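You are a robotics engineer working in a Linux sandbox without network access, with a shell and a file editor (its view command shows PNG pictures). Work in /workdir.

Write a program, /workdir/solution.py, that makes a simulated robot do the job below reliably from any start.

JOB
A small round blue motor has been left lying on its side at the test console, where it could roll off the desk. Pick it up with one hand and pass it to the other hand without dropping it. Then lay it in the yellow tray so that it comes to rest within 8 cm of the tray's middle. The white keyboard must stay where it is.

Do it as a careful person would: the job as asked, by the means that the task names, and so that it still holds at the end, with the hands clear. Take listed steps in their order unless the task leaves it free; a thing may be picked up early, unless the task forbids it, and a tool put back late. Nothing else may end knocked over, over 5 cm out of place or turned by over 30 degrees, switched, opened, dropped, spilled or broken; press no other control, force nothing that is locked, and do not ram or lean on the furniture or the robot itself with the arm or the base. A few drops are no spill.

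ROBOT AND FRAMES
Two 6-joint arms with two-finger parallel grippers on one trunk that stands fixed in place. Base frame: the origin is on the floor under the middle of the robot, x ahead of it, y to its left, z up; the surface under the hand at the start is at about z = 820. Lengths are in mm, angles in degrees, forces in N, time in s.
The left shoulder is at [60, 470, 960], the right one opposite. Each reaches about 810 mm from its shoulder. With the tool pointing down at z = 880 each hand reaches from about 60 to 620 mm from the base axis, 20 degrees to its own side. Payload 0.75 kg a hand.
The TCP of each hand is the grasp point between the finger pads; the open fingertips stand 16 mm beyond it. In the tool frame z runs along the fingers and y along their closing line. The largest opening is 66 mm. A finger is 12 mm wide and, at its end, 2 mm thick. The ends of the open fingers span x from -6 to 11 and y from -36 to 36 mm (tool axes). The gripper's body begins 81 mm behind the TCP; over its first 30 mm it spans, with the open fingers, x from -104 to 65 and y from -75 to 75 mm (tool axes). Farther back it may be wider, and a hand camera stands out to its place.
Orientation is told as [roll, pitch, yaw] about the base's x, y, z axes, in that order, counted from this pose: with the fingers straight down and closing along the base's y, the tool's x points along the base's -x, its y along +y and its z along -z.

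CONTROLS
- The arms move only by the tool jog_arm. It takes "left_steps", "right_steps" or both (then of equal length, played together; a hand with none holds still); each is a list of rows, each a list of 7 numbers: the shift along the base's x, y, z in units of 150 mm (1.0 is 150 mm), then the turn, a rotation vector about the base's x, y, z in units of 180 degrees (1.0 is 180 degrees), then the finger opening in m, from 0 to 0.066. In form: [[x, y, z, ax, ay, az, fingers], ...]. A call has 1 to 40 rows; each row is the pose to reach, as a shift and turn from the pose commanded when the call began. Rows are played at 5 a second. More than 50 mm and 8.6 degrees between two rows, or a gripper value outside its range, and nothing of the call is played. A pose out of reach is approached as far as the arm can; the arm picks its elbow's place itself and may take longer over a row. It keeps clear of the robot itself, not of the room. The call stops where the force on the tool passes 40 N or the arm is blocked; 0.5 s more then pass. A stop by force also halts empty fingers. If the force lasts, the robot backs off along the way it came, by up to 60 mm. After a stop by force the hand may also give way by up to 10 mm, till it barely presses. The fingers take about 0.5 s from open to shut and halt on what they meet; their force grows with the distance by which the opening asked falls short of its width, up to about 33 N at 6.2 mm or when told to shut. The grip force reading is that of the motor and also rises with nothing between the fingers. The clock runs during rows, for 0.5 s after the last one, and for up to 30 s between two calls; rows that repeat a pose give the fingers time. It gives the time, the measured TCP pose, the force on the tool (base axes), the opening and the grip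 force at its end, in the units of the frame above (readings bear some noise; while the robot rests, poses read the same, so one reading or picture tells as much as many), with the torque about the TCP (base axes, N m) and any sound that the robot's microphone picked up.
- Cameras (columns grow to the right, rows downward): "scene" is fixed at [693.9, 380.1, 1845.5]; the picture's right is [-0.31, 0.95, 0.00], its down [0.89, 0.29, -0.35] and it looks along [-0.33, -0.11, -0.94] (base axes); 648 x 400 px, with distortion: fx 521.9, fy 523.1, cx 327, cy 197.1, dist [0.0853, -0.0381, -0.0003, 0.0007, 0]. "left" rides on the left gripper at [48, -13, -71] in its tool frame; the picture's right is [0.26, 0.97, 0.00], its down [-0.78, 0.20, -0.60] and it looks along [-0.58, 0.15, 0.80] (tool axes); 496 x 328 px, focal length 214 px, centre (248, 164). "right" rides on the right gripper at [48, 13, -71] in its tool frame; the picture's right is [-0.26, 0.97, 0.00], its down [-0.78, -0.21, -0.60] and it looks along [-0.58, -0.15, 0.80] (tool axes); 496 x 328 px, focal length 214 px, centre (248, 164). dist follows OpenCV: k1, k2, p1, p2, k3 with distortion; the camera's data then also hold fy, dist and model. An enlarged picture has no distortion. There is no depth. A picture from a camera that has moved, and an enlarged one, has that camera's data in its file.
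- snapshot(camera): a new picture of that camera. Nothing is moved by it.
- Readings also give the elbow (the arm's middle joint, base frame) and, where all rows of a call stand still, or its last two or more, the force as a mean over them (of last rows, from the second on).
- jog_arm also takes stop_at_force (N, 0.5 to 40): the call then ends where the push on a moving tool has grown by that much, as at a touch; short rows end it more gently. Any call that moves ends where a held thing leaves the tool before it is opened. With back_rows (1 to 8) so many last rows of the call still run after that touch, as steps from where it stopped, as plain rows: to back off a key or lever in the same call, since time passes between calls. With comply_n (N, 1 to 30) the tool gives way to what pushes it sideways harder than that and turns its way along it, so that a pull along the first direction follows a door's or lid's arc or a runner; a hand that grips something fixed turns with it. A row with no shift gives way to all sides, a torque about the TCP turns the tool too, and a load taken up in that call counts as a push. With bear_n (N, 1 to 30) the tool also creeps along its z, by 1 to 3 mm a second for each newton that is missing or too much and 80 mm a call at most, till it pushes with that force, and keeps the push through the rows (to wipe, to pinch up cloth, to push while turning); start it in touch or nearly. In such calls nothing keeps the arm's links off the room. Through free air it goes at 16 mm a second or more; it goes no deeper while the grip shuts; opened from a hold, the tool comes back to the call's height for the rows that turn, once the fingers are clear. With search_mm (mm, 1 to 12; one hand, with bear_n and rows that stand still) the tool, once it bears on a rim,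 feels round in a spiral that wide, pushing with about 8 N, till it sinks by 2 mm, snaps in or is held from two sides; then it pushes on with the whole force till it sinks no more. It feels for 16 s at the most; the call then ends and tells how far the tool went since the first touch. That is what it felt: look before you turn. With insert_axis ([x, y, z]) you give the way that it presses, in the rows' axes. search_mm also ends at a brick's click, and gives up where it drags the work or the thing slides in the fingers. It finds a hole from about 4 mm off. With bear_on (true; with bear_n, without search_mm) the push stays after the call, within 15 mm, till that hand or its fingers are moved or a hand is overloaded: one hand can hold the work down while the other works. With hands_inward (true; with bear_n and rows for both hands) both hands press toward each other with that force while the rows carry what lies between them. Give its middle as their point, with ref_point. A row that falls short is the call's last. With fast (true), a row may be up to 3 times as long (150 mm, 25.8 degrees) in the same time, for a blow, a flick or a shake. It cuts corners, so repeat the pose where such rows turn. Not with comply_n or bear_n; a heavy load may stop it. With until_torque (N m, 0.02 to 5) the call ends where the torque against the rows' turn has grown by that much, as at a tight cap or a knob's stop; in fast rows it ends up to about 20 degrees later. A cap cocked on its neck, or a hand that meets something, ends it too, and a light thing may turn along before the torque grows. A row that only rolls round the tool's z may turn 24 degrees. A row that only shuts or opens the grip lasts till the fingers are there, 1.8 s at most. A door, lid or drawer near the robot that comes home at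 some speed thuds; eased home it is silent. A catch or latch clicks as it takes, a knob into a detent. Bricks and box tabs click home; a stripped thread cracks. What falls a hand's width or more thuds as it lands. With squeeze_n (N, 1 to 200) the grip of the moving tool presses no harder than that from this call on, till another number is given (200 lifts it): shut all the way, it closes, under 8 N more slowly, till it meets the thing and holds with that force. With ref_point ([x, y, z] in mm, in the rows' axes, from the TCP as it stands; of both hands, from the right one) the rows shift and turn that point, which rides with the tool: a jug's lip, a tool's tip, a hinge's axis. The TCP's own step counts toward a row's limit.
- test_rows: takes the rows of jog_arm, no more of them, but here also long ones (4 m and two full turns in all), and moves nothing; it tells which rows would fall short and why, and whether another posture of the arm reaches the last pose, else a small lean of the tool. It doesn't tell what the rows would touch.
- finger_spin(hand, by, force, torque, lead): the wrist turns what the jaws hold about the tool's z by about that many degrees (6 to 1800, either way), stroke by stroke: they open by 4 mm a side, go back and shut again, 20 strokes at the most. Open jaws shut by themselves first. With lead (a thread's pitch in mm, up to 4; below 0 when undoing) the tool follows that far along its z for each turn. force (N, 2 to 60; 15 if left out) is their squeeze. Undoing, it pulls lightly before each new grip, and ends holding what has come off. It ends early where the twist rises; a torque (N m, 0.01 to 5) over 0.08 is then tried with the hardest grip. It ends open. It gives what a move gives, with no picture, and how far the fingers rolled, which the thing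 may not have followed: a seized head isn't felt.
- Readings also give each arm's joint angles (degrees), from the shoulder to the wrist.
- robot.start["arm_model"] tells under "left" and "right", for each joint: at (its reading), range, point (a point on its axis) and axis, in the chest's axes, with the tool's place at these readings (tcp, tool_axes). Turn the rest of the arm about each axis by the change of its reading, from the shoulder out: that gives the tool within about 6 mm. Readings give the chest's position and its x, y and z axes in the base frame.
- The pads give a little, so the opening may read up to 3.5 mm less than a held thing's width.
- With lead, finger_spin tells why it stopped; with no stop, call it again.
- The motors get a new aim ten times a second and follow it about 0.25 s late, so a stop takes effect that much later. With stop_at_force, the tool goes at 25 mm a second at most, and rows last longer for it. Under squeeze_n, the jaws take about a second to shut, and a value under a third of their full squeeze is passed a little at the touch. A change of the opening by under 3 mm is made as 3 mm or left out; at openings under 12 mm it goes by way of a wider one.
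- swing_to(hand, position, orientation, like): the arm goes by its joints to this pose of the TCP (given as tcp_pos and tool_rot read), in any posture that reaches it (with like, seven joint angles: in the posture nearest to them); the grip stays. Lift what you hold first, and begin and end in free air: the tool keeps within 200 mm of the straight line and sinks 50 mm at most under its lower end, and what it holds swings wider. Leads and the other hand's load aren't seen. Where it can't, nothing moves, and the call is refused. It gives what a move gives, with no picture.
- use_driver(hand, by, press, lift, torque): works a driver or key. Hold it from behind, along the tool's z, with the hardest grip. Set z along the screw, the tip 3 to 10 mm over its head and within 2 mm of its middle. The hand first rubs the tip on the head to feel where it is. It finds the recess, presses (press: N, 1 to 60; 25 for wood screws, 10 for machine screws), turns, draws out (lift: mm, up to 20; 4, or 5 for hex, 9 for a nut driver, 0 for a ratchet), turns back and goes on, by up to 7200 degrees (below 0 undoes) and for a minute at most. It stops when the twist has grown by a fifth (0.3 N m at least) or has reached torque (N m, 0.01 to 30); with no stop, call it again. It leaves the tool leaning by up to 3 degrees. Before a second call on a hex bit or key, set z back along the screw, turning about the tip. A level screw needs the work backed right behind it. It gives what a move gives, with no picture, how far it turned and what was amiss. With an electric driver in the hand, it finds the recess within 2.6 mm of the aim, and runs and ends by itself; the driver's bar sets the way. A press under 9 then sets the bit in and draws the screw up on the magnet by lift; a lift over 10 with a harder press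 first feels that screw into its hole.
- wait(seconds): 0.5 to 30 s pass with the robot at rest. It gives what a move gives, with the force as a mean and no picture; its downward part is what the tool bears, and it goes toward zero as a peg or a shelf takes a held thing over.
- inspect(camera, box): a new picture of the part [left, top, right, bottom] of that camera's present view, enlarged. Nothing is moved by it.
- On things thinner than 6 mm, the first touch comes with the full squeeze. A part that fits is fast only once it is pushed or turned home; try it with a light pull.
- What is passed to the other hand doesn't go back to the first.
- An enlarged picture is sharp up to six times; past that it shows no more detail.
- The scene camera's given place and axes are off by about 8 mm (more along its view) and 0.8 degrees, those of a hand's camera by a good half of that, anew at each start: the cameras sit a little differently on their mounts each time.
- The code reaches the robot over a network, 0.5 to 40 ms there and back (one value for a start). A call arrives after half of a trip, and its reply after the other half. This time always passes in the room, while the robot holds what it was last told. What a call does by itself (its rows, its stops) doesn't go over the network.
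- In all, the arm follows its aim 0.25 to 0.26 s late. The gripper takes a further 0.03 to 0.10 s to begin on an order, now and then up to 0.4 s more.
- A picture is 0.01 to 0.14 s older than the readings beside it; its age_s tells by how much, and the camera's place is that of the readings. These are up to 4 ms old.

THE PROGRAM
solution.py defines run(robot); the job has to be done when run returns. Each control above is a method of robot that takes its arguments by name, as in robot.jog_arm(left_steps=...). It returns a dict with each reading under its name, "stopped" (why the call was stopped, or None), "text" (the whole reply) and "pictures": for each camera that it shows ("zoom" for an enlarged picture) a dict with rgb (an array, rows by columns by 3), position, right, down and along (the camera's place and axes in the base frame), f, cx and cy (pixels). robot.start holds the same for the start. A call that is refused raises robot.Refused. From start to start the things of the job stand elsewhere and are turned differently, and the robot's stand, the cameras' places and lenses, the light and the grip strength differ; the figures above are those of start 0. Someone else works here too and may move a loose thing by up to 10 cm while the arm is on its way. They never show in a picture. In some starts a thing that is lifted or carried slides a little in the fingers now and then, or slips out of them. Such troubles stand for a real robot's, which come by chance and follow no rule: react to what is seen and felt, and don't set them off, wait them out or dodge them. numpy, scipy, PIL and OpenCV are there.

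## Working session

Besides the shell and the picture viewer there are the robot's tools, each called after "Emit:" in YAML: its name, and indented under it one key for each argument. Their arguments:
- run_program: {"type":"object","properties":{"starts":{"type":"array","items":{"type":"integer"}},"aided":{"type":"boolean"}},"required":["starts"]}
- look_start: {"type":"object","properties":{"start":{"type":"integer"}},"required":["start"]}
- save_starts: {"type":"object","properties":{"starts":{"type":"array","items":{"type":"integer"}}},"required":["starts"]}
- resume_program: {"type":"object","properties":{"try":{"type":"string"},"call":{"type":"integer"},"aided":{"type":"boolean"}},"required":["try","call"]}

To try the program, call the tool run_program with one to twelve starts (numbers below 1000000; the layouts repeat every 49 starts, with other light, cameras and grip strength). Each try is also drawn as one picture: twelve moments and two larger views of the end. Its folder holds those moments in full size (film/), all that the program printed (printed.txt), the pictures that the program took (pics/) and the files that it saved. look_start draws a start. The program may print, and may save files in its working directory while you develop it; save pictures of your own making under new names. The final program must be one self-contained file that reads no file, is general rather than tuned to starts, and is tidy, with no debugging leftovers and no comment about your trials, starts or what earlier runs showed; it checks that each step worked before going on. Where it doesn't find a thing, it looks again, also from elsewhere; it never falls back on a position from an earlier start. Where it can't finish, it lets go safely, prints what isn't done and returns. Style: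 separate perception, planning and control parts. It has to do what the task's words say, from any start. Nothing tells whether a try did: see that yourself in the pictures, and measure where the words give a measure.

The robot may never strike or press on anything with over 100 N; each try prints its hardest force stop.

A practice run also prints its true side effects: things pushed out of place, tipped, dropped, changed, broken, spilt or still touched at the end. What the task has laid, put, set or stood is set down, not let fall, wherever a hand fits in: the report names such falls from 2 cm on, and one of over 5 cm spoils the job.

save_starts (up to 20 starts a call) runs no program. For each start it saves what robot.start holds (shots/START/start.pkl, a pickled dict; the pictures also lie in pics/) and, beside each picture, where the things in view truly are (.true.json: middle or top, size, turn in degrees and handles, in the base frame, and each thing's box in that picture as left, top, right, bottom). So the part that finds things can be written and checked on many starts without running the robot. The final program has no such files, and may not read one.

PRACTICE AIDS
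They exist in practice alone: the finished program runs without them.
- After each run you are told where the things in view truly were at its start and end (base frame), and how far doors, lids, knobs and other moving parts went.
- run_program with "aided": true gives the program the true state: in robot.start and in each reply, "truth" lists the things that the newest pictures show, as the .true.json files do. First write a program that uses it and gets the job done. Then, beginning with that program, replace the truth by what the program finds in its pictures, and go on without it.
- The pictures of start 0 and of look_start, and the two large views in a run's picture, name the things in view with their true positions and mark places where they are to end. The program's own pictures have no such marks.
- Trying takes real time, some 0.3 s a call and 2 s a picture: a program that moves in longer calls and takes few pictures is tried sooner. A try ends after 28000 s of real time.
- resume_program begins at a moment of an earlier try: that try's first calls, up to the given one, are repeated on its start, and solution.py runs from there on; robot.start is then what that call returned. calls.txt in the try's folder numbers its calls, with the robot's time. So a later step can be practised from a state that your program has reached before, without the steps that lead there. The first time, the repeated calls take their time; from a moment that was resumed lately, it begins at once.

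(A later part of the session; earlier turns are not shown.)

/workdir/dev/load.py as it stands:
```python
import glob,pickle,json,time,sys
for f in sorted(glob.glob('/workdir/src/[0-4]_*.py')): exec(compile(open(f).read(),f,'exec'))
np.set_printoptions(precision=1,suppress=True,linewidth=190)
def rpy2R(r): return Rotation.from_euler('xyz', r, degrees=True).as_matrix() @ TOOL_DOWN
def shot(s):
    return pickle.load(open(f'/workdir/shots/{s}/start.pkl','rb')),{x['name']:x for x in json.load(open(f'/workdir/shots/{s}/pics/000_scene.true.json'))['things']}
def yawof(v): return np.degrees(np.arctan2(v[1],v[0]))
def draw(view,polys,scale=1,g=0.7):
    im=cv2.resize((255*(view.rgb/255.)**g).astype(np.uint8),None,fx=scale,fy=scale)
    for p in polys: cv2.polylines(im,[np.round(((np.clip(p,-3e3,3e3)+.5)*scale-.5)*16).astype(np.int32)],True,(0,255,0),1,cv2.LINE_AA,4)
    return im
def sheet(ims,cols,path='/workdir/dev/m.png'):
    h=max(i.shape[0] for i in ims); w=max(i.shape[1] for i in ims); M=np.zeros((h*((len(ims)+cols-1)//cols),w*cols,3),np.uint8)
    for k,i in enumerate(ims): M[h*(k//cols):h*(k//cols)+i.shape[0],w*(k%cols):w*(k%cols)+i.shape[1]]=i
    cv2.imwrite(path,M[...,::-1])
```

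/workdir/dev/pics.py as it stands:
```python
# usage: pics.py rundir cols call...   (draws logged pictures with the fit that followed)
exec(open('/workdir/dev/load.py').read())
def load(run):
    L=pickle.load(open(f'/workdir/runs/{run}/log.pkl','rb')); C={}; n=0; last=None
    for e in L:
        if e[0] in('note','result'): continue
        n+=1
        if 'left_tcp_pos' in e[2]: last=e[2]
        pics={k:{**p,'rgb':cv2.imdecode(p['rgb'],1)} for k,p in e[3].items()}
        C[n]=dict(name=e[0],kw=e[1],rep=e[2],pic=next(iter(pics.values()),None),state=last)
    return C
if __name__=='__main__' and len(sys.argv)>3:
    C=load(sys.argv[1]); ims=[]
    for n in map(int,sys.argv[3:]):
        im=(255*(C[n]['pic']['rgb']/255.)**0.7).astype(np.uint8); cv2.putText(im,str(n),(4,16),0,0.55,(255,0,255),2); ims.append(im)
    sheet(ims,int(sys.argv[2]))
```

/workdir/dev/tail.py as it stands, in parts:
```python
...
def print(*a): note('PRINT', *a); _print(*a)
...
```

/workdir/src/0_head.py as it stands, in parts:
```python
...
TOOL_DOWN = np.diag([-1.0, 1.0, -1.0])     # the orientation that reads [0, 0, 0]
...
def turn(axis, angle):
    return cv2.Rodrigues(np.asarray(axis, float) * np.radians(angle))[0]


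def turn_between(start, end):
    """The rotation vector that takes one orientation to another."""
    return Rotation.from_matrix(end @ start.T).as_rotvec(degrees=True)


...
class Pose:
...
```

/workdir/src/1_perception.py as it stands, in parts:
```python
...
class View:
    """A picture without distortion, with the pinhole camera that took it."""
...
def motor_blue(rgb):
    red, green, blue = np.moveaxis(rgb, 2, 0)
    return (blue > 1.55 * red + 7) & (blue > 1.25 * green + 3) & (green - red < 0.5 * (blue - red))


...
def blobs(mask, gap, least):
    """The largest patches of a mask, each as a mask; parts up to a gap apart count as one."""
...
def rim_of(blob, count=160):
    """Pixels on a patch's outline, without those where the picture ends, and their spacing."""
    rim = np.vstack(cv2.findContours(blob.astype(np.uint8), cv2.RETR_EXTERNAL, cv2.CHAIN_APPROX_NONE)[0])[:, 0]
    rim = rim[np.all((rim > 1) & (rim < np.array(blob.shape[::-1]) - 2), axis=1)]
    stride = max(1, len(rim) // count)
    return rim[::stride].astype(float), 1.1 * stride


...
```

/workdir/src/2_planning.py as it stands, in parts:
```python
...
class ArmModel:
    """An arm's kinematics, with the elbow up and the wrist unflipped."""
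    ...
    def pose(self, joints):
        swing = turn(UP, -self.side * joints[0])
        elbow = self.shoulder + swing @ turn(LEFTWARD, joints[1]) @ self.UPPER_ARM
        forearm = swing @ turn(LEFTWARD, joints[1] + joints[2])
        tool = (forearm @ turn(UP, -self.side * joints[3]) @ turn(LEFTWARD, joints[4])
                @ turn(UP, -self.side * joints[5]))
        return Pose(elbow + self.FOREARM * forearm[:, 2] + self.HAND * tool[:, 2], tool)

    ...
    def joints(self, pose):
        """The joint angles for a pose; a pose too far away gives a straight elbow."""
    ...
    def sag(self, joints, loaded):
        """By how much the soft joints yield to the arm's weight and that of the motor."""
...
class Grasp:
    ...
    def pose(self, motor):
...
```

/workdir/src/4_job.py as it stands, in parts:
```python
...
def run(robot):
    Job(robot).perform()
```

View /workdir/dev/m.png

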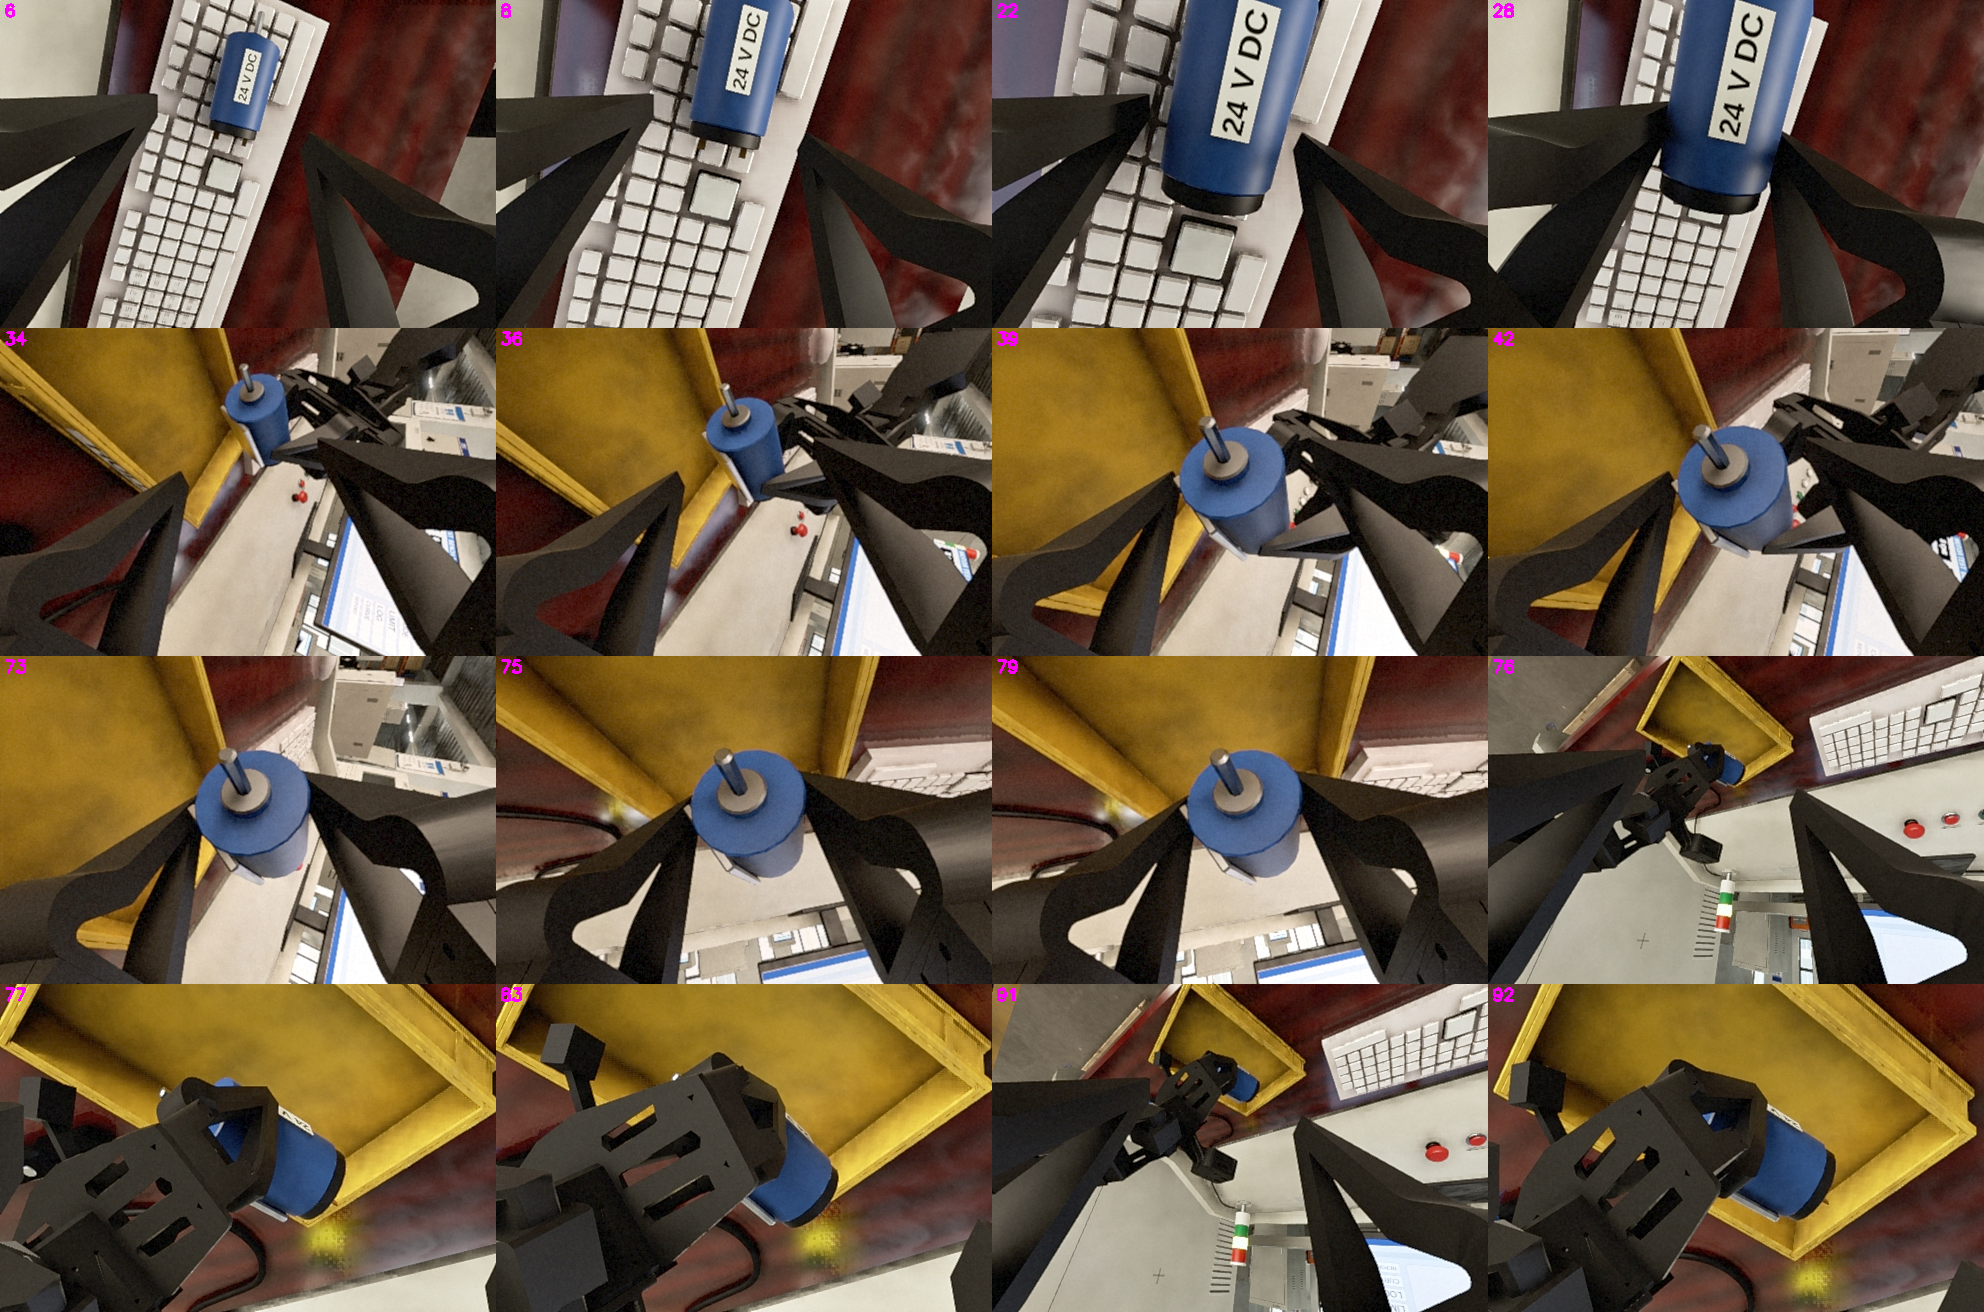

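```bash
cd /workdir && cat > dev/lag.py <<'E'
import sys; args=sys.argv[1:]; sys.argv=sys.argv[:1]
exec(open('/workdir/dev/pics.py').read())
np.set_printoptions(precision=2,suppress=True,linewidth=200,floatmode='fixed',sign=' ')
def series(run,h):
    s=int(run.split('start')[1]); C=load(run); M=ArmModel([60,470 if h=='left' else -470,960]); out=[]
    P=lambda r:Pose(np.array(r[h+'_tcp_pos']),rpy2R(r[h+'_tool_rot']))
    cmd=None
    for n,c in C.items():
        if c['name']!='jog_arm': continue
        if cmd is None: q=M.joints(P(c['rep'])); cmd=q-M.sag(q,0); prev=q
        q=M.joints(P(c['rep']))
        if h+'_steps' in c['kw']:
            o=M.pose(cmd); path=[M.joints(Pose(o.pos+150*np.array(r[:3]),turn(r[3:6],180)@o.rot)) for r in c['kw'][h+'_steps']]
            ld=c['rep'][h+'_grasp_force']>20
            out.append(dict(n=n,path=np.array(path),cmd0=cmd,q0=prev,q=q,load=ld,sag=M.sag(q,ld),F=c['rep'][h+'_ft_force'],t=c['rep']['time'],stopped=c['rep']['stopped']))
            cmd=q if c['rep']['stopped'] else path[-1]
        prev=q
    return out
if args:
    for e in series(args[0],args[1]): print('%3d n%2d'%(e['n'],len(e['path'])),'dcmd',(e['path'][-1]-e['cmd0'])[:3],'dq',(e['q']-e['q0'])[:3],'off-sag',(e['q']-e['path'][-1]-e['sag']),int(e['load']))
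E
python3 dev/lag.py 009_start0 left; python3 dev/lag.py 009_start0 right | head -50
python3 - <<'E'
import sys; sys.argv=sys.argv[:1]
exec(open('/workdir/dev/pics.py').read())
C=load('009_start0'); ims=[]
for n in (8,22,36,39,75,79):
    v=View(C[n]['pic']); im=(255*(v.rgb/255.)**0.7).astype(np.uint8)
    for b in blobs(motor_blue(v.rgb),9,200)[:1]:
        for u in rim_of(b,2000)[0].astype(int): im[u[1],u[0]]=(255,0,255)
    ims.append(cv2.resize(im[:250,130:380],None,fx=2.5,fy=2.5,interpolation=cv2.INTER_CUBIC))
sheet(ims,3)
E
```

```text
  1 n 1 dcmd [-0.00 -0.00  0.00] dq [ 0.00  0.00  0.00] off-sag [ 0.00  0.00 -0.00  0.00  0.00  0.00] 0
  5 n30 dcmd [ 53.23  43.56 -54.08] dq [ 53.14  42.56 -52.61] off-sag [-0.09 -1.69  1.45 -0.35 -0.77 -0.30] 0
  7 n11 dcmd [-0.14  2.59  7.53] dq [ 0.00  2.57  6.40] off-sag [ 0.06 -1.73  0.33 -0.09 -0.68  0.17] 0
  9 n 9 dcmd [ 2.63  1.10 -6.10] dq [ 2.29  1.04 -4.86] off-sag [-0.28 -1.80  1.58  0.15 -1.03 -0.28] 0
 10 n 2 dcmd [ 0.22  0.08 -0.49] dq [ 0.30  0.47 -1.21] off-sag [-0.20 -1.42  0.86 -0.06 -0.48 -0.06] 0
 12 n 8 dcmd [-2.28 -2.79  5.18] dq [-1.94 -0.21  4.50] off-sag [ 0.15  1.16  0.18 -0.37 -0.45 -0.01] 0
 13 n 3 dcmd [-0.11 -1.08  0.53] dq [-0.13 -0.87  0.45] off-sag [ 0.13  1.37  0.10 -0.08 -0.47 -0.27] 0
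 15 n 1 dcmd [-0.00  0.00  0.00] dq [-0.00 -0.06  0.07] off-sag [ 0.13  1.32  0.18 -0.09 -0.52 -0.19] 0
 16 n 8 dcmd [ 1.11  5.69  1.24] dq [ 0.73  2.93  0.85] off-sag [-0.26 -1.47 -0.22 -0.33 -0.05  0.17] 0
 17 n 3 dcmd [ 0.09  0.94  0.40] dq [ 0.14  0.81  1.46] off-sag [-0.22 -1.60  0.86 -0.04 -0.66 -0.31] 0
 18 n 3 dcmd [-0.09  0.13 -1.07] dq [ 0.02  0.33 -0.94] off-sag [-0.11 -1.40  0.99  0.06 -0.67 -0.48] 0
 19 n 2 dcmd [-0.13 -1.40 -0.13] dq [-0.00  0.13 -0.36] off-sag [ 0.02  0.13  0.76 -0.00 -0.74 -0.29] 0
 21 n 4 dcmd [ 1.31  1.40 -2.04] dq [ 1.04 -0.09 -1.39] off-sag [-0.25 -1.36  1.40  0.25 -1.12 -0.45] 0
 23 n 1 dcmd [-0.00  0.00 -0.00] dq [ 0.07  0.02 -0.33] off-sag [-0.17 -1.34  1.08  0.01 -0.75 -0.37] 0
 24 n 1 dcmd [ 0.00 -0.00  0.00] dq [ 0.01  0.04 -0.08] off-sag [-0.17 -1.30  1.00  0.01 -0.72 -0.35] 0
 25 n 1 dcmd [-0.00  0.00  0.00] dq [ 0.00  0.00  0.00] off-sag [-0.17 -1.61  0.87  0.01 -0.72 -0.35] 1
 26 n12 dcmd [-0.00 -3.89 -7.53] dq [ 0.03 -0.65 -6.88] off-sag [-0.13  1.63  1.52  0.06 -1.05 -0.55] 1
 27 n 5 dcmd [-0.07 -1.60 -0.65] dq [ 0.00 -1.75 -1.10] off-sag [-0.06  1.49  1.06 -0.18 -0.89 -0.42] 1
 29 n23 dcmd [ 17.22   3.44  15.17] dq [ 17.29   2.69  15.03] off-sag [ 0.00  0.71  0.89 -1.51 -1.38 -0.88] 1
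 30 n 4 dcmd [-0.38 -2.90 -1.27] dq [-0.02 -0.45 -0.01] off-sag [ 0.36  3.16  2.14 -1.36 -1.76 -1.52] 1
 31 n 3 dcmd [-0.17 -0.62 -0.49] dq [-0.28 -0.70 -0.26] off-sag [ 0.26  3.08  2.37 -1.15 -1.37 -1.31] 1
 48 n 5 dcmd [ 1.18 -3.98  9.30] dq [ 0.99 -3.64  8.12] off-sag [-0.11  2.68  1.11 -0.81 -1.60 -0.72] 1
 67 n 1 dcmd [-0.00 -0.00  0.00] dq [ 0.01 -0.03  0.02] off-sag [ 0.19  2.40  1.83 -0.73 -1.78 -0.87] 0
 68 n 1 dcmd [ 0.00 -0.00  0.00] dq [-0.02  0.00 -0.08] off-sag [ 0.18  2.41  1.75 -0.53 -1.73 -0.87] 0
 69 n 1 dcmd [ 0.00  0.00  0.00] dq [ 0.03  0.00 -0.11] off-sag [ 0.21  2.41  1.64 -0.50 -1.70 -0.93] 0
 70 n11 dcmd [ -7.69 -11.99  14.05] dq [ -7.30 -11.74  13.72] off-sag [ 0.60  2.81  1.32 -0.51 -2.23 -0.99] 0
 71 n 1 dcmd [ 0.00  0.00 -0.00] dq [-0.06 -0.18  0.28] off-sag [ 0.54  2.63  1.60 -0.70 -2.24 -1.07] 0
 72 n22 dcmd [ 21.86 -29.56   0.77] dq [ 21.90 -33.24   6.52] off-sag [ 0.58 -0.53  7.33 -2.08 -6.75  2.48] 0
 78 n 4 dcmd [-0.74  5.15 -6.65] dq [-0.26  3.08 -5.44] off-sag [ 1.08 -2.80  8.65 -2.40 -7.17  2.38] 0
115 n 1 dcmd [ 0.00 -0.00  0.00] dq [ 0.00 -0.00  0.02] off-sag [ 0.96 -2.42  8.11 -2.39 -7.01  2.36] 0
116 n17 dcmd [-35.15 -21.21  29.80] dq [-34.76 -18.85  27.22] off-sag [ 1.35  0.33  5.58 -2.06 -5.99  1.73] 0
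  2 n 1 dcmd [ 0.00  0.00 -0.00] dq [-0.01  0.01 -0.02] off-sag [-0.01  0.01 -0.02 -0.00  0.01 -0.01] 0
 33 n21 dcmd [-18.63   6.81  22.24] dq [-18.45   6.15  21.48] off-sag [ 0.10 -0.67 -0.78 -1.05  0.39  0.77] 0
 35 n19 dcmd [  2.70   7.84 -13.70] dq [  2.44   7.70 -12.35] off-sag [-0.15 -0.95  0.57 -0.41 -0.42 -0.27] 0
 38 n10 dcmd [ 5.21  6.32 -4.21] dq [ 5.17  6.30 -4.45] off-sag [-0.19 -1.06  0.32 -1.16  0.23  0.74] 0
 40 n 6 dcmd [ 1.45 -3.27  4.17] dq [ 1.33 -0.49  3.30] off-sag [-0.31  1.73 -0.55 -0.28  0.43 -0.16] 0
 41 n 3 dcmd [ 0.12 -0.96  0.10] dq [ 0.15 -1.12  0.13] off-sag [-0.27  1.59 -0.53 -0.22  0.46 -0.31] 0
 43 n 1 dcmd [-0.00  0.00  0.00] dq [-0.05 -0.11  0.14] off-sag [-0.32  1.48 -0.39 -0.70  0.29 -0.00] 0
 44 n 1 dcmd [ 0.00  0.00  0.00] dq [-0.00 -0.04  0.03] off-sag [-0.32  1.15 -0.50 -0.71  0.30  0.01] 1
 45 n 1 dcmd [ 0.00  0.00  0.00] dq [ 0.00 -0.02 -0.01] off-sag [-0.32  1.13 -0.51 -0.74  0.30  0.05] 1
 46 n 1 dcmd [ 0.00  0.00  0.00] dq [ 0.00 -0.02 -0.06] off-sag [-0.32  1.40 -0.42 -0.82  0.31  0.16] 0
 50 n 6 dcmd [-10.26  -9.89  10.06] dq [-9.63 -9.95  9.86] off-sag [ 0.21  1.48 -0.49 -0.43 -0.33  0.57] 0
 52 n13 dcmd [ 2.69  9.11 -9.09] dq [ 2.36  6.96 -8.41] off-sag [-0.11 -0.78  0.20 -0.72 -0.11  0.39] 0
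 53 n 2 dcmd [ 0.02  0.43  0.27] dq [ 0.04  0.49  0.05] off-sag [-0.09 -0.72 -0.03 -0.70  0.15 -0.06] 0
 56 n12 dcmd [ 5.27  6.26 -8.15] dq [ 5.15  6.16 -7.77] off-sag [-0.22 -0.92  0.34 -0.26  0.44 -0.42] 0
 58 n 5 dcmd [ 0.98 -2.30  3.30] dq [ 1.00 -0.06  2.18] off-sag [-0.19  1.33 -0.78 -1.02  0.48  0.67] 0
 59 n 2 dcmd [-0.06 -0.42  0.36] dq [ 0.01 -0.00  0.36] off-sag [-0.13  1.75 -0.78 -0.87  0.56  0.61] 0
 60 n 2 dcmd [-0.07 -0.41 -0.00] dq [ 0.01 -0.54  0.22] off-sag [-0.05  1.63 -0.55 -0.88  0.17  0.57] 0
 62 n 5 dcmd [ 0.63 -1.22  3.09] dq [ 0.62 -1.36  3.08] off-sag [-0.05  1.51 -0.56 -0.92  0.05  0.74] 0
 64 n 1 dcmd [-0.00 -0.00  0.00] dq [-0.11 -0.05  0.32] off-sag [-0.16  1.46 -0.24 -0.67 -0.09 -0.03] 0
 65 n 1 dcmd [ 0.00  0.00  0.00] dq [ 0.02 -0.07  0.05] off-sag [-0.14  1.10 -0.34 -0.67 -0.16  0.13] 1
 66 n 1 dcmd [ 0.00  0.00  0.00] dq [ 0.00 -0.01 -0.00] off-sag [-0.14  1.09 -0.34 -0.69 -0.15  0.15] 1
 74 n19 dcmd [ 18.17   6.67 -24.51] dq [ 17.96   5.08 -23.98] off-sag [-0.20 -0.85  0.29  0.56  0.44 -0.36] 1
 80 n 5 dcmd [ 3.13  1.17  0.24] dq [ 3.05  1.17  0.03] off-sag [-0.16 -0.84  0.14  0.90  0.32 -0.24] 1
 84 n 2 dcmd [ 1.62  2.16 -2.13] dq [ 1.61  2.34 -2.39] off-sag [-0.17 -0.70 -0.11  1.05  0.70 -0.30] 1
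 88 n 4 dcmd [-2.88 -5.51  4.76] dq [-2.61 -2.78  4.55] off-sag [ 0.11  2.08 -0.33 -0.10  0.21  0.29] 1
 89 n 3 dcmd [ 0.06 -0.94 -1.32] dq [ 0.00 -0.80 -0.74] off-sag [ 0.05  2.22  0.24  0.36  0.35  0.07] 1
 93 n 5 dcmd [ 1.07  3.15 -7.32] dq [ 0.93  0.07 -7.05] off-sag [-0.10 -0.89  0.50  0.46  0.31 -0.06] 1
 94 n 3 dcmd [-0.21  1.27 -0.26] dq [ 0.02  1.22 -0.49] off-sag [ 0.13 -0.95  0.27  0.18  0.48  0.07] 1
 95 n 2 dcmd [-0.23  0.06  0.80] dq [-0.20  0.20  0.20] off-sag [ 0.16 -0.81 -0.32  0.42  0.22  0.22] 1
 99 n 4 dcmd [ 2.02  1.11  6.39] dq [ 1.72  1.29  5.52] off-sag [-0.14 -0.63 -1.18  1.10  1.09 -0.57] 1
103 n 7 dcmd [ 0.07  2.09  2.96] dq [-0.01  1.83  3.45] off-sag [-0.23 -0.89 -0.68  1.19  0.62 -0.57] 1
104 n 2 dcmd [-0.00  0.32  0.20] dq [ 0.00  0.40  0.12] off-sag [-0.22 -0.81 -0.76  1.22  0.57 -0.67] 1
105 n 1 dcmd [-0.00  0.33  0.19] dq [ 0.01  0.28  0.31] off-sag [-0.22 -0.86 -0.64  1.15  0.57 -0.51] 1
106 n 1 dcmd [-0.00  0.34  0.18] dq [ 0.01  0.35  0.20] off-sag [-0.20 -0.85 -0.62  1.11  0.59 -0.54] 1
107 n 1 dcmd [-0.00  0.35  0.16] dq [-0.03  0.34  0.25] off-sag [-0.23 -0.87 -0.53  1.07  0.52 -0.51] 1
108 n 1 dcmd [-0.00  0.35  0.15] dq [ 0.00  0.45 -0.06] off-sag [-0.23 -0.77 -0.74  1.26  0.65 -0.68] 1
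109 n 1 dcmd [-0.00  0.36  0.14] dq [ 0.01  0.19  0.03] off-sag [-0.22 -0.94 -0.85  1.08  0.69 -0.51] 1
110 n 1 dcmd [-0.00  0.37  0.13] dq [ 0.02  0.11 -0.02] off-sag [-0.20 -1.20 -1.00  1.02  0.73 -0.63] 1
111 n 1 dcmd [ 0.00 -0.49 -0.17] dq [ 0.05  0.03 -0.02] off-sag [-0.16 -0.67 -0.85  0.44  0.27  0.10] 1
112 n 1 dcmd [ 0.00  0.00  0.00] dq [-0.04 -0.01 -0.02] off-sag [-0.19 -0.68 -0.87  0.63  0.25 -0.15] 1
113 n 1 dcmd [ 0.00  0.00  0.00] dq [ 0.01 -0.01  0.06] off-sag [-0.18 -0.39 -0.67  0.49  0.13 -0.11] 0
114 n 1 dcmd [ 0.00  0.00  0.00] dq [ 0.01 -0.00  0.01] off-sag [-0.18 -0.39 -0.66  0.58  0.24 -0.32] 0
117 n 8 dcmd [ 2.24 -8.24  4.84] dq [ 2.17 -6.35  4.97] off-sag [-0.19  1.65 -0.59  0.23 -0.01 -0.11] 0
118 n 1 dcmd [ 0.00  0.00  0.00] dq [-0.03 -0.08  0.17] off-sag [-0.21  1.57 -0.41  0.08 -0.15  0.25] 0
119 n12 dcmd [  0.00  -4.97 -21.66] dq [  0.21  -6.17 -20.76] off-sag [-0.00  0.39  0.46 -0.02 -0.00  0.54] 0
120 n26 dcmd [-43.03 -48.66  54.52] dq [-42.71 -48.85  53.96] off-sag [ 0.32  1.10 -0.06 -0.43 -0.61  0.23] 0
```

View /workdir/dev/m.png

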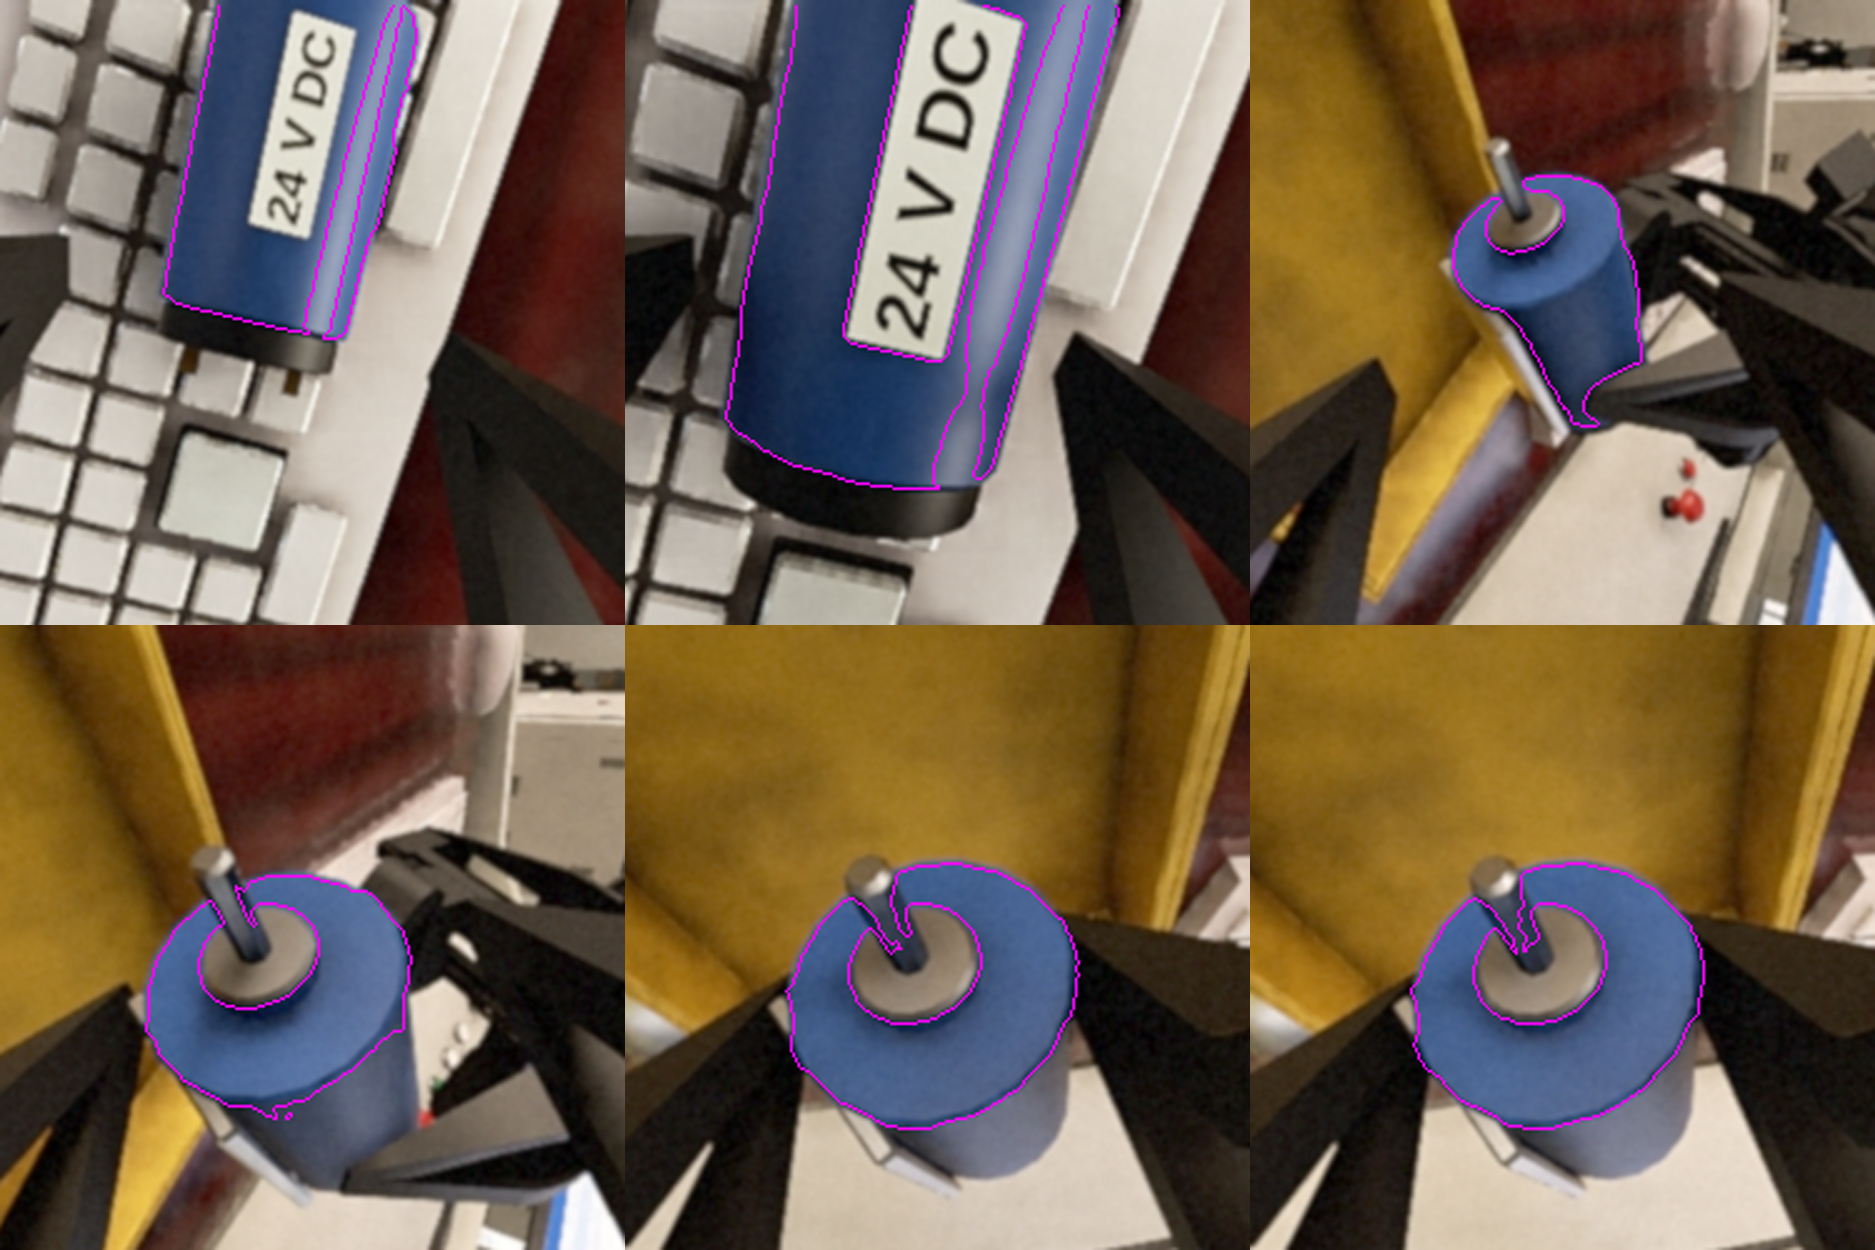

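```bash
cd /workdir && python3 - <<'E'
import sys; sys.argv=sys.argv[:1]
exec(open('/workdir/dev/pics.py').read())
C=load('009_start0')
import re
for n,c in C.items():
    t=[l for l in c['rep'].get('text','').split('\n') if not re.match(r'(left|right)_|time|chest|(left|right) joints|stops so far',l)]
    if t and c['name']=='jog_arm': print(n,t)
print(C[72]['rep']['text'])
print([k for k in C[72]['rep']])
print(np.array(C[29]['kw']['left_steps'])[:,:3]*150)
E
```

```text
time: 96.8
left_tcp_pos: [356.1, 123.8, 1109.7]
left_tool_rot: [-0.2, -27.0, -46.7]
left_ft_force: [10.9, -11.7, 3.9]
left_torque: [-0.31, -0.12, 0.02]
left_gripper_width: 65.9
left_grasp_force: 0.1
left_joint angles: [50.0, 1.3, 0.0, 83.1, -1.4, 68.7, 3.5]
left_elbow: [103.1, 418.8, 1258.9]
right_tcp_pos: [470.6, -39.1, 927.7]
right_tool_rot: [62.6, -15.9, 4.0]
right_ft_force: [5.6, 3.0, -0.3]
right_torque: [0.05, 0.11, 0.03]
right_gripper_width: 48.0
right_grasp_force: 31.1
right_joint angles: [32.4, 33.9, 0.0, 88.2, 82.7, 46.7, -38.2]
right_elbow: [242.9, -354.0, 1176.0]
left joints allow a turn about the tool's z of: [170.0, -170.0]
chest position: [-0.0, 0.0, 960.0]
chest axes: [[1.0, 0.0, -0.0001], [0.0, 1.0, 0.0], [0.0001, 0.0, 1.0]]
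['stopped', 'text', 'time', 'left_tcp_pos', 'left_tool_rot', 'left_ft_force', 'left_torque', 'left_gripper_width', 'left_grasp_force', 'left_joint angles', 'left_elbow', 'right_tcp_pos', 'right_tool_rot', 'right_ft_force', 'right_torque', 'right_gripper_width', 'right_grasp_force', 'right_joint angles', 'right_elbow', "left joints allow a turn about the tool's z of", 'chest position', 'chest axes', 'truth']
[[  -1.4    0.4   -4. ]
 [  -2.6   -3.9   -4.5]
 [  -4.   -10.3  -14.8]
 [  -6.4  -18.9  -22.1]
 [  -9.6  -29.2  -25.6]
 [ -13.4  -41.1  -26.2]
 [ -17.9  -54.4  -26.8]
 [ -23.1  -68.7  -27.3]
 [ -28.8  -83.8  -27.5]
 [ -35.1  -99.5  -27.6]
 [ -41.8 -115.3  -27.5]
 [ -48.9 -131.2  -27.3]
 [ -56.1 -146.8  -26.8]
 [ -63.5 -162.   -26.3]
 [ -70.7 -176.3  -25.8]
 [ -77.7 -189.7  -25.2]
 [ -84.3 -201.9  -24.8]
 [ -90.3 -212.7  -24.4]
 [ -95.6 -221.9  -24.1]
 [-100.  -229.4  -24. ]
 [-103.3 -234.9  -23.9]
 [-105.4 -238.4  -23.9]
 [-106.1 -239.6  -23.9]]
```

```bash
cd /workdir && python3 - <<'E'
import sys; sys.argv=sys.argv[:1]
exec(open('/workdir/dev/pics.py').read())
np.set_printoptions(precision=2,suppress=True,linewidth=200,floatmode='fixed',sign=' ')
C=load('009_start0'); h='left'; M=ArmModel([60,470,960])
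P=lambda r:Pose(np.array(r[h+'_tcp_pos']),rpy2R(r[h+'_tool_rot']))
for mode in ('abs','inc'):
    cmd=None; print(mode)
    for n,c in C.items():
        if c['name']!='jog_arm': continue
        q=M.joints(P(c['rep']))
        if cmd is None: cmd=M.pose(q-M.sag(q,0)); print(cmd.pos,turn_between(TOOL_DOWN,cmd.rot))
        if h+'_steps' in c['kw']:
            rows=np.array(c['kw'][h+'_steps']); R=cmd.rot
            if mode=='abs': R=turn(rows[-1,3:6],180)@R
            else:
                for d in np.diff(np.vstack([[0,0,0],rows[:,3:6]]),axis=0): R=turn(d,180)@R
            cmd=Pose(cmd.pos+150*rows[-1,:3],R)
            if len(rows)>4:
                un=M.pose(q-M.sag(q,c['rep'][h+'_grasp_force']>20))
                print(n,len(rows),q-M.joints(cmd)-M.sag(q,c['rep'][h+'_grasp_force']>20),un.pos-cmd.pos,turn_between(cmd.rot,un.rot)@cmd.rot)
E
```

```text
abs
[  344.52   696.10  1023.03] [-0.28  0.76  0.02]
5 30 [-0.09 -1.69  1.45 -0.35 -0.77 -0.30] [-1.08  2.52  8.84] [ 1.07 -0.08  0.37]
7 11 [ 0.06 -1.73  0.33 -0.09 -0.68  0.17] [ 2.27 -0.64 16.15] [ 1.86  0.38  0.52]
9 9 [-0.28 -1.80  1.58  0.15 -1.03 -0.28] [  0.49   2.64  10.28] [ 1.25  0.47  0.06]
12 8 [ 0.15  1.16  0.18 -0.37 -0.45 -0.01] [ -0.14  -0.20 -13.43] [-0.73 -0.62 -0.31]
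16 8 [-0.26 -1.47 -0.22 -0.33 -0.05  0.17] [  4.07   2.69  16.27] [ 1.63  0.14  0.50]
26 12 [-0.13  1.63  1.52  0.06 -1.05 -0.55] [ -0.68   1.76 -25.44] [-1.67 -0.62 -0.85]
27 5 [-0.06  1.49  1.06 -0.18 -0.89 -0.42] [  0.86   1.23 -21.73] [-1.28 -0.71 -0.62]
29 23 [ 0.00  0.71  0.89 -1.51 -1.38 -0.88] [  2.76   3.14 -17.82] [-1.84 -1.20  0.49]
48 5 [-0.11  2.68  1.11 -0.81 -1.60 -0.72] [  4.49   3.30 -40.07] [-2.78 -0.91 -1.54]
70 11 [ 0.60  2.81  1.32 -0.51 -2.23 -0.99] [  1.91  -2.75 -39.20] [-2.58 -0.54 -1.71]
72 22 [ 0.58 -0.53  7.33 -2.08 -6.75  2.48] [  3.96  -1.21 -34.44] [-1.69 -0.02 -1.28]
116 17 [ 1.35  0.33  5.58 -2.06 -5.99  1.73] [  3.94  -0.45 -30.94] [-1.97 -0.51 -0.64]
inc
[  344.52   696.10  1023.03] [-0.28  0.76  0.02]
5 30 [ -2.21 -16.23  31.28   6.13 -23.66 -11.35] [-1.08  2.52  8.84] [ 7.86  9.25  3.82]
7 11 [ -2.15 -19.69  37.68   7.69 -26.70 -13.42] [ 2.27 -0.64 16.15] [ 8.64  9.73  3.93]
9 9 [ -2.40 -17.26  32.82   6.65 -25.33  -9.86] [  0.49   2.64  10.28] [ 8.01  9.83  3.51]
12 8 [ -2.05 -16.21  36.12   7.16 -26.19 -12.64] [ -0.14  -0.20 -13.43] [ 6.03  8.70  3.28]
16 8 [ -2.36 -19.29  37.49   8.44 -26.10 -14.81] [  4.07   2.69  16.27] [ 8.44  9.50  3.90]
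26 12 [ -2.23 -11.64  28.85   6.73 -23.08 -10.80] [ -0.68   1.76 -25.44] [ 5.05  8.71  2.77]
27 5 [ -2.18 -11.46  27.74   6.53 -22.63 -10.52] [  0.86   1.23 -21.73] [ 5.47  8.62  2.96]
29 23 [ -5.03   7.06  -2.91  23.24   9.78 -20.71] [  2.76   3.14 -17.82] [ 10.46  13.25   0.36]
48 5 [ -5.49   7.95  -0.50  28.16   9.48 -26.09] [  4.49   3.30 -40.07] [ 9.25 13.77 -1.49]
70 11 [ -5.13   8.82  -0.78  23.94  11.31 -22.18] [  1.91  -2.75 -39.20] [ 9.43 14.16 -1.64]
72 22 [ -8.21   4.13  -2.51  20.22   3.86 -14.54] [  3.96  -1.21 -34.44] [12.87  9.60 -0.17]
116 17 [-11.25   2.78   2.00  15.66  -2.51 -10.22] [  3.94  -0.45 -30.94] [13.10  8.52 -0.08]
```

```bash
cd /workdir && sed -n 24,32p runs/009_start0/calls.txt | cut -c1-200; cat > solution.py <<'E'
import numpy as np, time
def run(robot):
    def show(tag,r): print(tag,r['time'],r['left_tcp_pos'],r['left_ft_force'],r['left_joint angles'][1],r['left_joint angles'][3],r['stopped'] or '')
    show('s',robot.start)
    time.sleep(1.5)
    for k in range(2): show('null',robot.jog_arm(left_steps=[[0,0,0,0,0,0,0]]))
    for k in range(10): show('down',robot.jog_arm(left_steps=[[0,0,-5/150,0,0,0,0]]))
    for k in range(12): show('up',robot.jog_arm(left_steps=[[0,0,5/150,0,0,0,0]]))
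E
```

```text
24 30.8 s jog_arm
25 31.5 s jog_arm
26 34.4 s jog_arm
27 35.9 s jog_arm
28 36.0 s snapshot
29 42.4 s jog_arm
30 43.7 s jog_arm
31 44.8 s jog_arm
32 44.8 s snapshot
```

Emit:
resume_program:
  try: "009_start0"
  call: 27

```text
start 0: the program ran to its end; ended at 55 s after 24 calls; force stops 0; side effects: motor is still touched; picture: runs/010_start0/film.png
truly, at the start (base frame, mm): small motor middle [614.0, 184.0, 863.0], turned -90.0 degrees; hold tray middle [487.0, -38.0, 840.0], turned 16.0 degrees; keyboard middle [635.0, 330.0, 833.0], turned -94.0 degrees; mouse middle [475.0, 620.0, 836.0], turned -90.0 degrees; crimping pliers middle [498.0, -303.0, 828.0], turned 82.0 degrees; blue pliers handle middle [476.0, -327.0, 828.0], turned to 0.0 degrees (shut 0.0, open 16.0); signal lead middle [721.0, -321.0, 851.0]
truly, at the end (base frame, mm): small motor middle [612.0, 185.0, 934.0], turned -90.0 degrees; hold tray middle [487.0, -38.0, 840.0], turned 16.0 degrees; keyboard middle [635.0, 330.0, 833.0], turned -94.0 degrees; enter key middle [613.0, 273.0, 841.0], slid to -0.0 (shut 0.0, open 4.0); crimping pliers middle [498.0, -303.0, 828.0], turned 82.0 degrees; blue pliers handle middle [476.0, -327.0, 828.0], turned to 0.0 degrees (shut 0.0, open 16.0); faster button middle [864.0, 410.0, 896.0], slid to -0.0 (shut 0.0, open 4.0); slower button middle [864.0, 465.0, 896.0], slid to -0.0 (shut 0.0, open 4.0); signal lead middle [721.0, -321.0, 851.0]; console enable switch middle [861.0, 540.0, 903.0], turned to 90.0 degrees (shut 0.0, open 90.0); mouse middle [475.0, 620.0, 836.0], turned -90.0 degrees
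truly, parts that move: blue pliers handle turns from 0 (shut) to 16 (open) degrees: 0 at the start, 0 to 0 on the way, 0 at the end; enter key slides from 0 (shut) to 4 (open) mm: -0 at the start, -0 to -0 on the way, -0 at the end; faster button slides from 0 (shut) to 4 (open) mm: -0 at the start, -0 to -0 on the way, -0 at the end; slower button slides from 0 (shut) to 4 (open) mm: -0 at the start, -0 to -0 on the way, -0 at the end; console enable switch turns from 0 (shut) to 90 (open) degrees: 90 at the start, 90 to 90 on the way, 90 at the end
s 35.9 [612.4, 213.9, 931.0] [38.1, -11.6, -1.6] 50.1 39.2 
null 38.6 [612.5, 214.9, 930.2] [-5.2, 1.3, -3.6] 49.9 39.5 
null 39.4 [612.5, 214.9, 930.1] [-4.6, 1.5, -2.2] 49.9 39.5 
down 40.1 [612.0, 215.4, 924.1] [17.3, -5.2, 2.0] 50.0 40.6 
down 40.9 [612.9, 214.8, 921.7] [13.3, -4.2, 3.7] 50.0 41.1 
down 41.6 [611.8, 215.3, 913.2] [18.0, -6.1, 1.3] 50.0 42.5 
down 42.3 [611.9, 215.3, 909.6] [16.4, -4.7, 1.1] 50.0 43.3 
down 43.0 [612.2, 215.1, 906.6] [14.2, -5.2, 2.1] 50.0 43.9 
down 43.8 [611.6, 215.4, 900.4] [15.4, -5.0, 2.1] 50.0 45.0 
down 44.5 [611.7, 215.2, 897.8] [13.8, -3.9, 1.5] 50.1 45.5 
down 45.2 [611.7, 215.3, 892.7] [12.5, -3.8, 3.2] 50.1 46.5 
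down 45.9 [612.3, 215.2, 891.0] [10.8, -3.1, 2.5] 50.1 46.8 
down 46.6 [612.1, 215.1, 886.8] [8.3, -3.0, 3.0] 50.1 47.6 
up 47.3 [610.5, 215.4, 886.2] [-18.5, 4.9, -4.2] 50.1 47.6 
up 48.0 [608.9, 215.5, 886.8] [-26.8, 8.9, -6.1] 50.1 47.5 
up 48.8 [608.8, 215.5, 890.1] [-26.0, 7.2, -6.9] 50.1 46.8 
up 49.5 [609.9, 215.2, 896.1] [-26.5, 7.8, -8.6] 50.1 45.7 
up 50.2 [610.0, 215.2, 900.2] [-26.4, 8.3, -8.0] 50.1 44.9 
up 51.0 [609.1, 215.4, 901.7] [-19.2, 4.7, -7.8] 50.1 44.6 
up 51.7 [609.8, 215.4, 907.4] [-22.8, 7.4, -9.2] 50.1 43.5 
up 52.4 [610.6, 215.3, 914.1] [-24.9, 9.5, -9.7] 50.1 42.3 
up 53.1 [610.7, 215.2, 918.7] [-25.6, 7.9, -9.1] 50.1 41.4 
up 53.9 [611.4, 215.0, 926.5] [-29.8, 9.5, -9.1] 50.1 40.0 
up 54.6 [612.2, 214.5, 934.8] [-33.0, 9.8, -9.6] 50.0 38.5 
up 55.3 [611.2, 215.1, 936.9] [-29.1, 9.3, -10.0] 50.1 38.0
```

```bash
cd /workdir && cat > dev/torq.py <<'E'
import sys; A=sys.argv[1:]; sys.argv=sys.argv[:1]
exec(open('/workdir/dev/lag.py').read())
def jac(M,q):
    p=M.pose(q); return np.array([np.append((M.pose(q+d).pos-p.pos)/1000/np.radians(.01),turn_between(p.rot,M.pose(q+d).rot)/.01) for d in .01*np.eye(6)])
import matplotlib; matplotlib.use('Agg'); import matplotlib.pyplot as plt
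fig,ax=plt.subplots(len(A)//3,6,figsize=(20,3.6*(len(A)//3)),squeeze=False)
for k in range(len(A)//3):
    run,h,last=A[3*k:3*k+3]
    C=load(run); M=ArmModel([60,470 if h=='left' else -470,960]); S=[e for e in series(run,h) if e['n']<=int(last)]
    T=np.array([jac(M,e['q'])@np.append(e['F'],C[e['n']]['rep'][h+'_torque']) for e in S]); O=np.array([e['q']-e['path'][-1]-e['sag'] for e in S]); ld=np.array([e['load'] for e in S])
    for j in range(6):
        ax[k,j].scatter(T[:,j],O[:,j],c=np.where(ld,'r','b'),s=12); a,b=np.polyfit(T[:,j],O[:,j],1); ax[k,j].set_title(f'{h} j{j} {a:.3f} {b:.2f} rms {np.std(O[:,j]-a*T[:,j]):.2f}'); ax[k,j].grid()
plt.tight_layout(); plt.savefig('/workdir/dev/m.png',dpi=80)
E
python3 dev/torq.py 009_start0 right 200 009_start0 left 27
```

```text
Traceback (most recent call last):
  File "/workdir/dev/torq.py", line 5, in <module>
    import matplotlib; matplotlib.use('Agg'); import matplotlib.pyplot as plt
    ^^^^^^^^^^^^^^^^^
ModuleNotFoundError: No module named 'matplotlib'
```

```bash
cd /workdir && cat > dev/torq.py <<'E'
import sys; A=sys.argv[1:]; sys.argv=sys.argv[:1]
exec(open('/workdir/dev/lag.py').read())
def jac(M,q):
    p=M.pose(q); return np.array([np.append((M.pose(q+d).pos-p.pos)/1000/np.radians(.01),turn_between(p.rot,M.pose(q+d).rot)/.01) for d in .01*np.eye(6)])
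def scatter(x,y,c,title):
    im=np.full((260,320,3),255,np.uint8); sx=140/np.abs(x).max(); sy=110/np.abs(y).max()
    cv2.line(im,(160,0),(160,260),(200,200,200)); cv2.line(im,(0,135),(320,135),(200,200,200))
    for a,b,l in zip(x,y,c): cv2.circle(im,(int(160+a*sx),int(135-b*sy)),2,(255,0,0) if l else (0,0,255),-1)
    cv2.putText(im,title,(2,12),0,.42,(0,0,0)); cv2.putText(im,'x%.2f y%.2f'%(np.abs(x).max(),np.abs(y).max()),(2,255),0,.42,(0,0,0)); return im
ims=[]
for k in range(len(A)//3):
    run,h,last=A[3*k:3*k+3]
    C=load(run); M=ArmModel([60,470 if h=='left' else -470,960]); S=[e for e in series(run,h) if e['n']<=int(last)]
    T=np.array([jac(M,e['q'])@np.append(e['F'],C[e['n']]['rep'][h+'_torque']) for e in S]); O=np.array([e['q']-e['path'][-1]-e['sag'] for e in S]); ld=np.array([e['load'] for e in S])
    for j in range(6):
        a,b=np.polyfit(T[:,j],O[:,j],1); ims.append(scatter(T[:,j],O[:,j],ld,f'{h} j{j} a{a:.3f} b{b:.2f} rms {np.std(O[:,j]-a*T[:,j]):.2f}'))
if ims: sheet(ims,6)
E
python3 dev/torq.py 009_start0 right 200 009_start0 left 27
```

```text
(no output)
```

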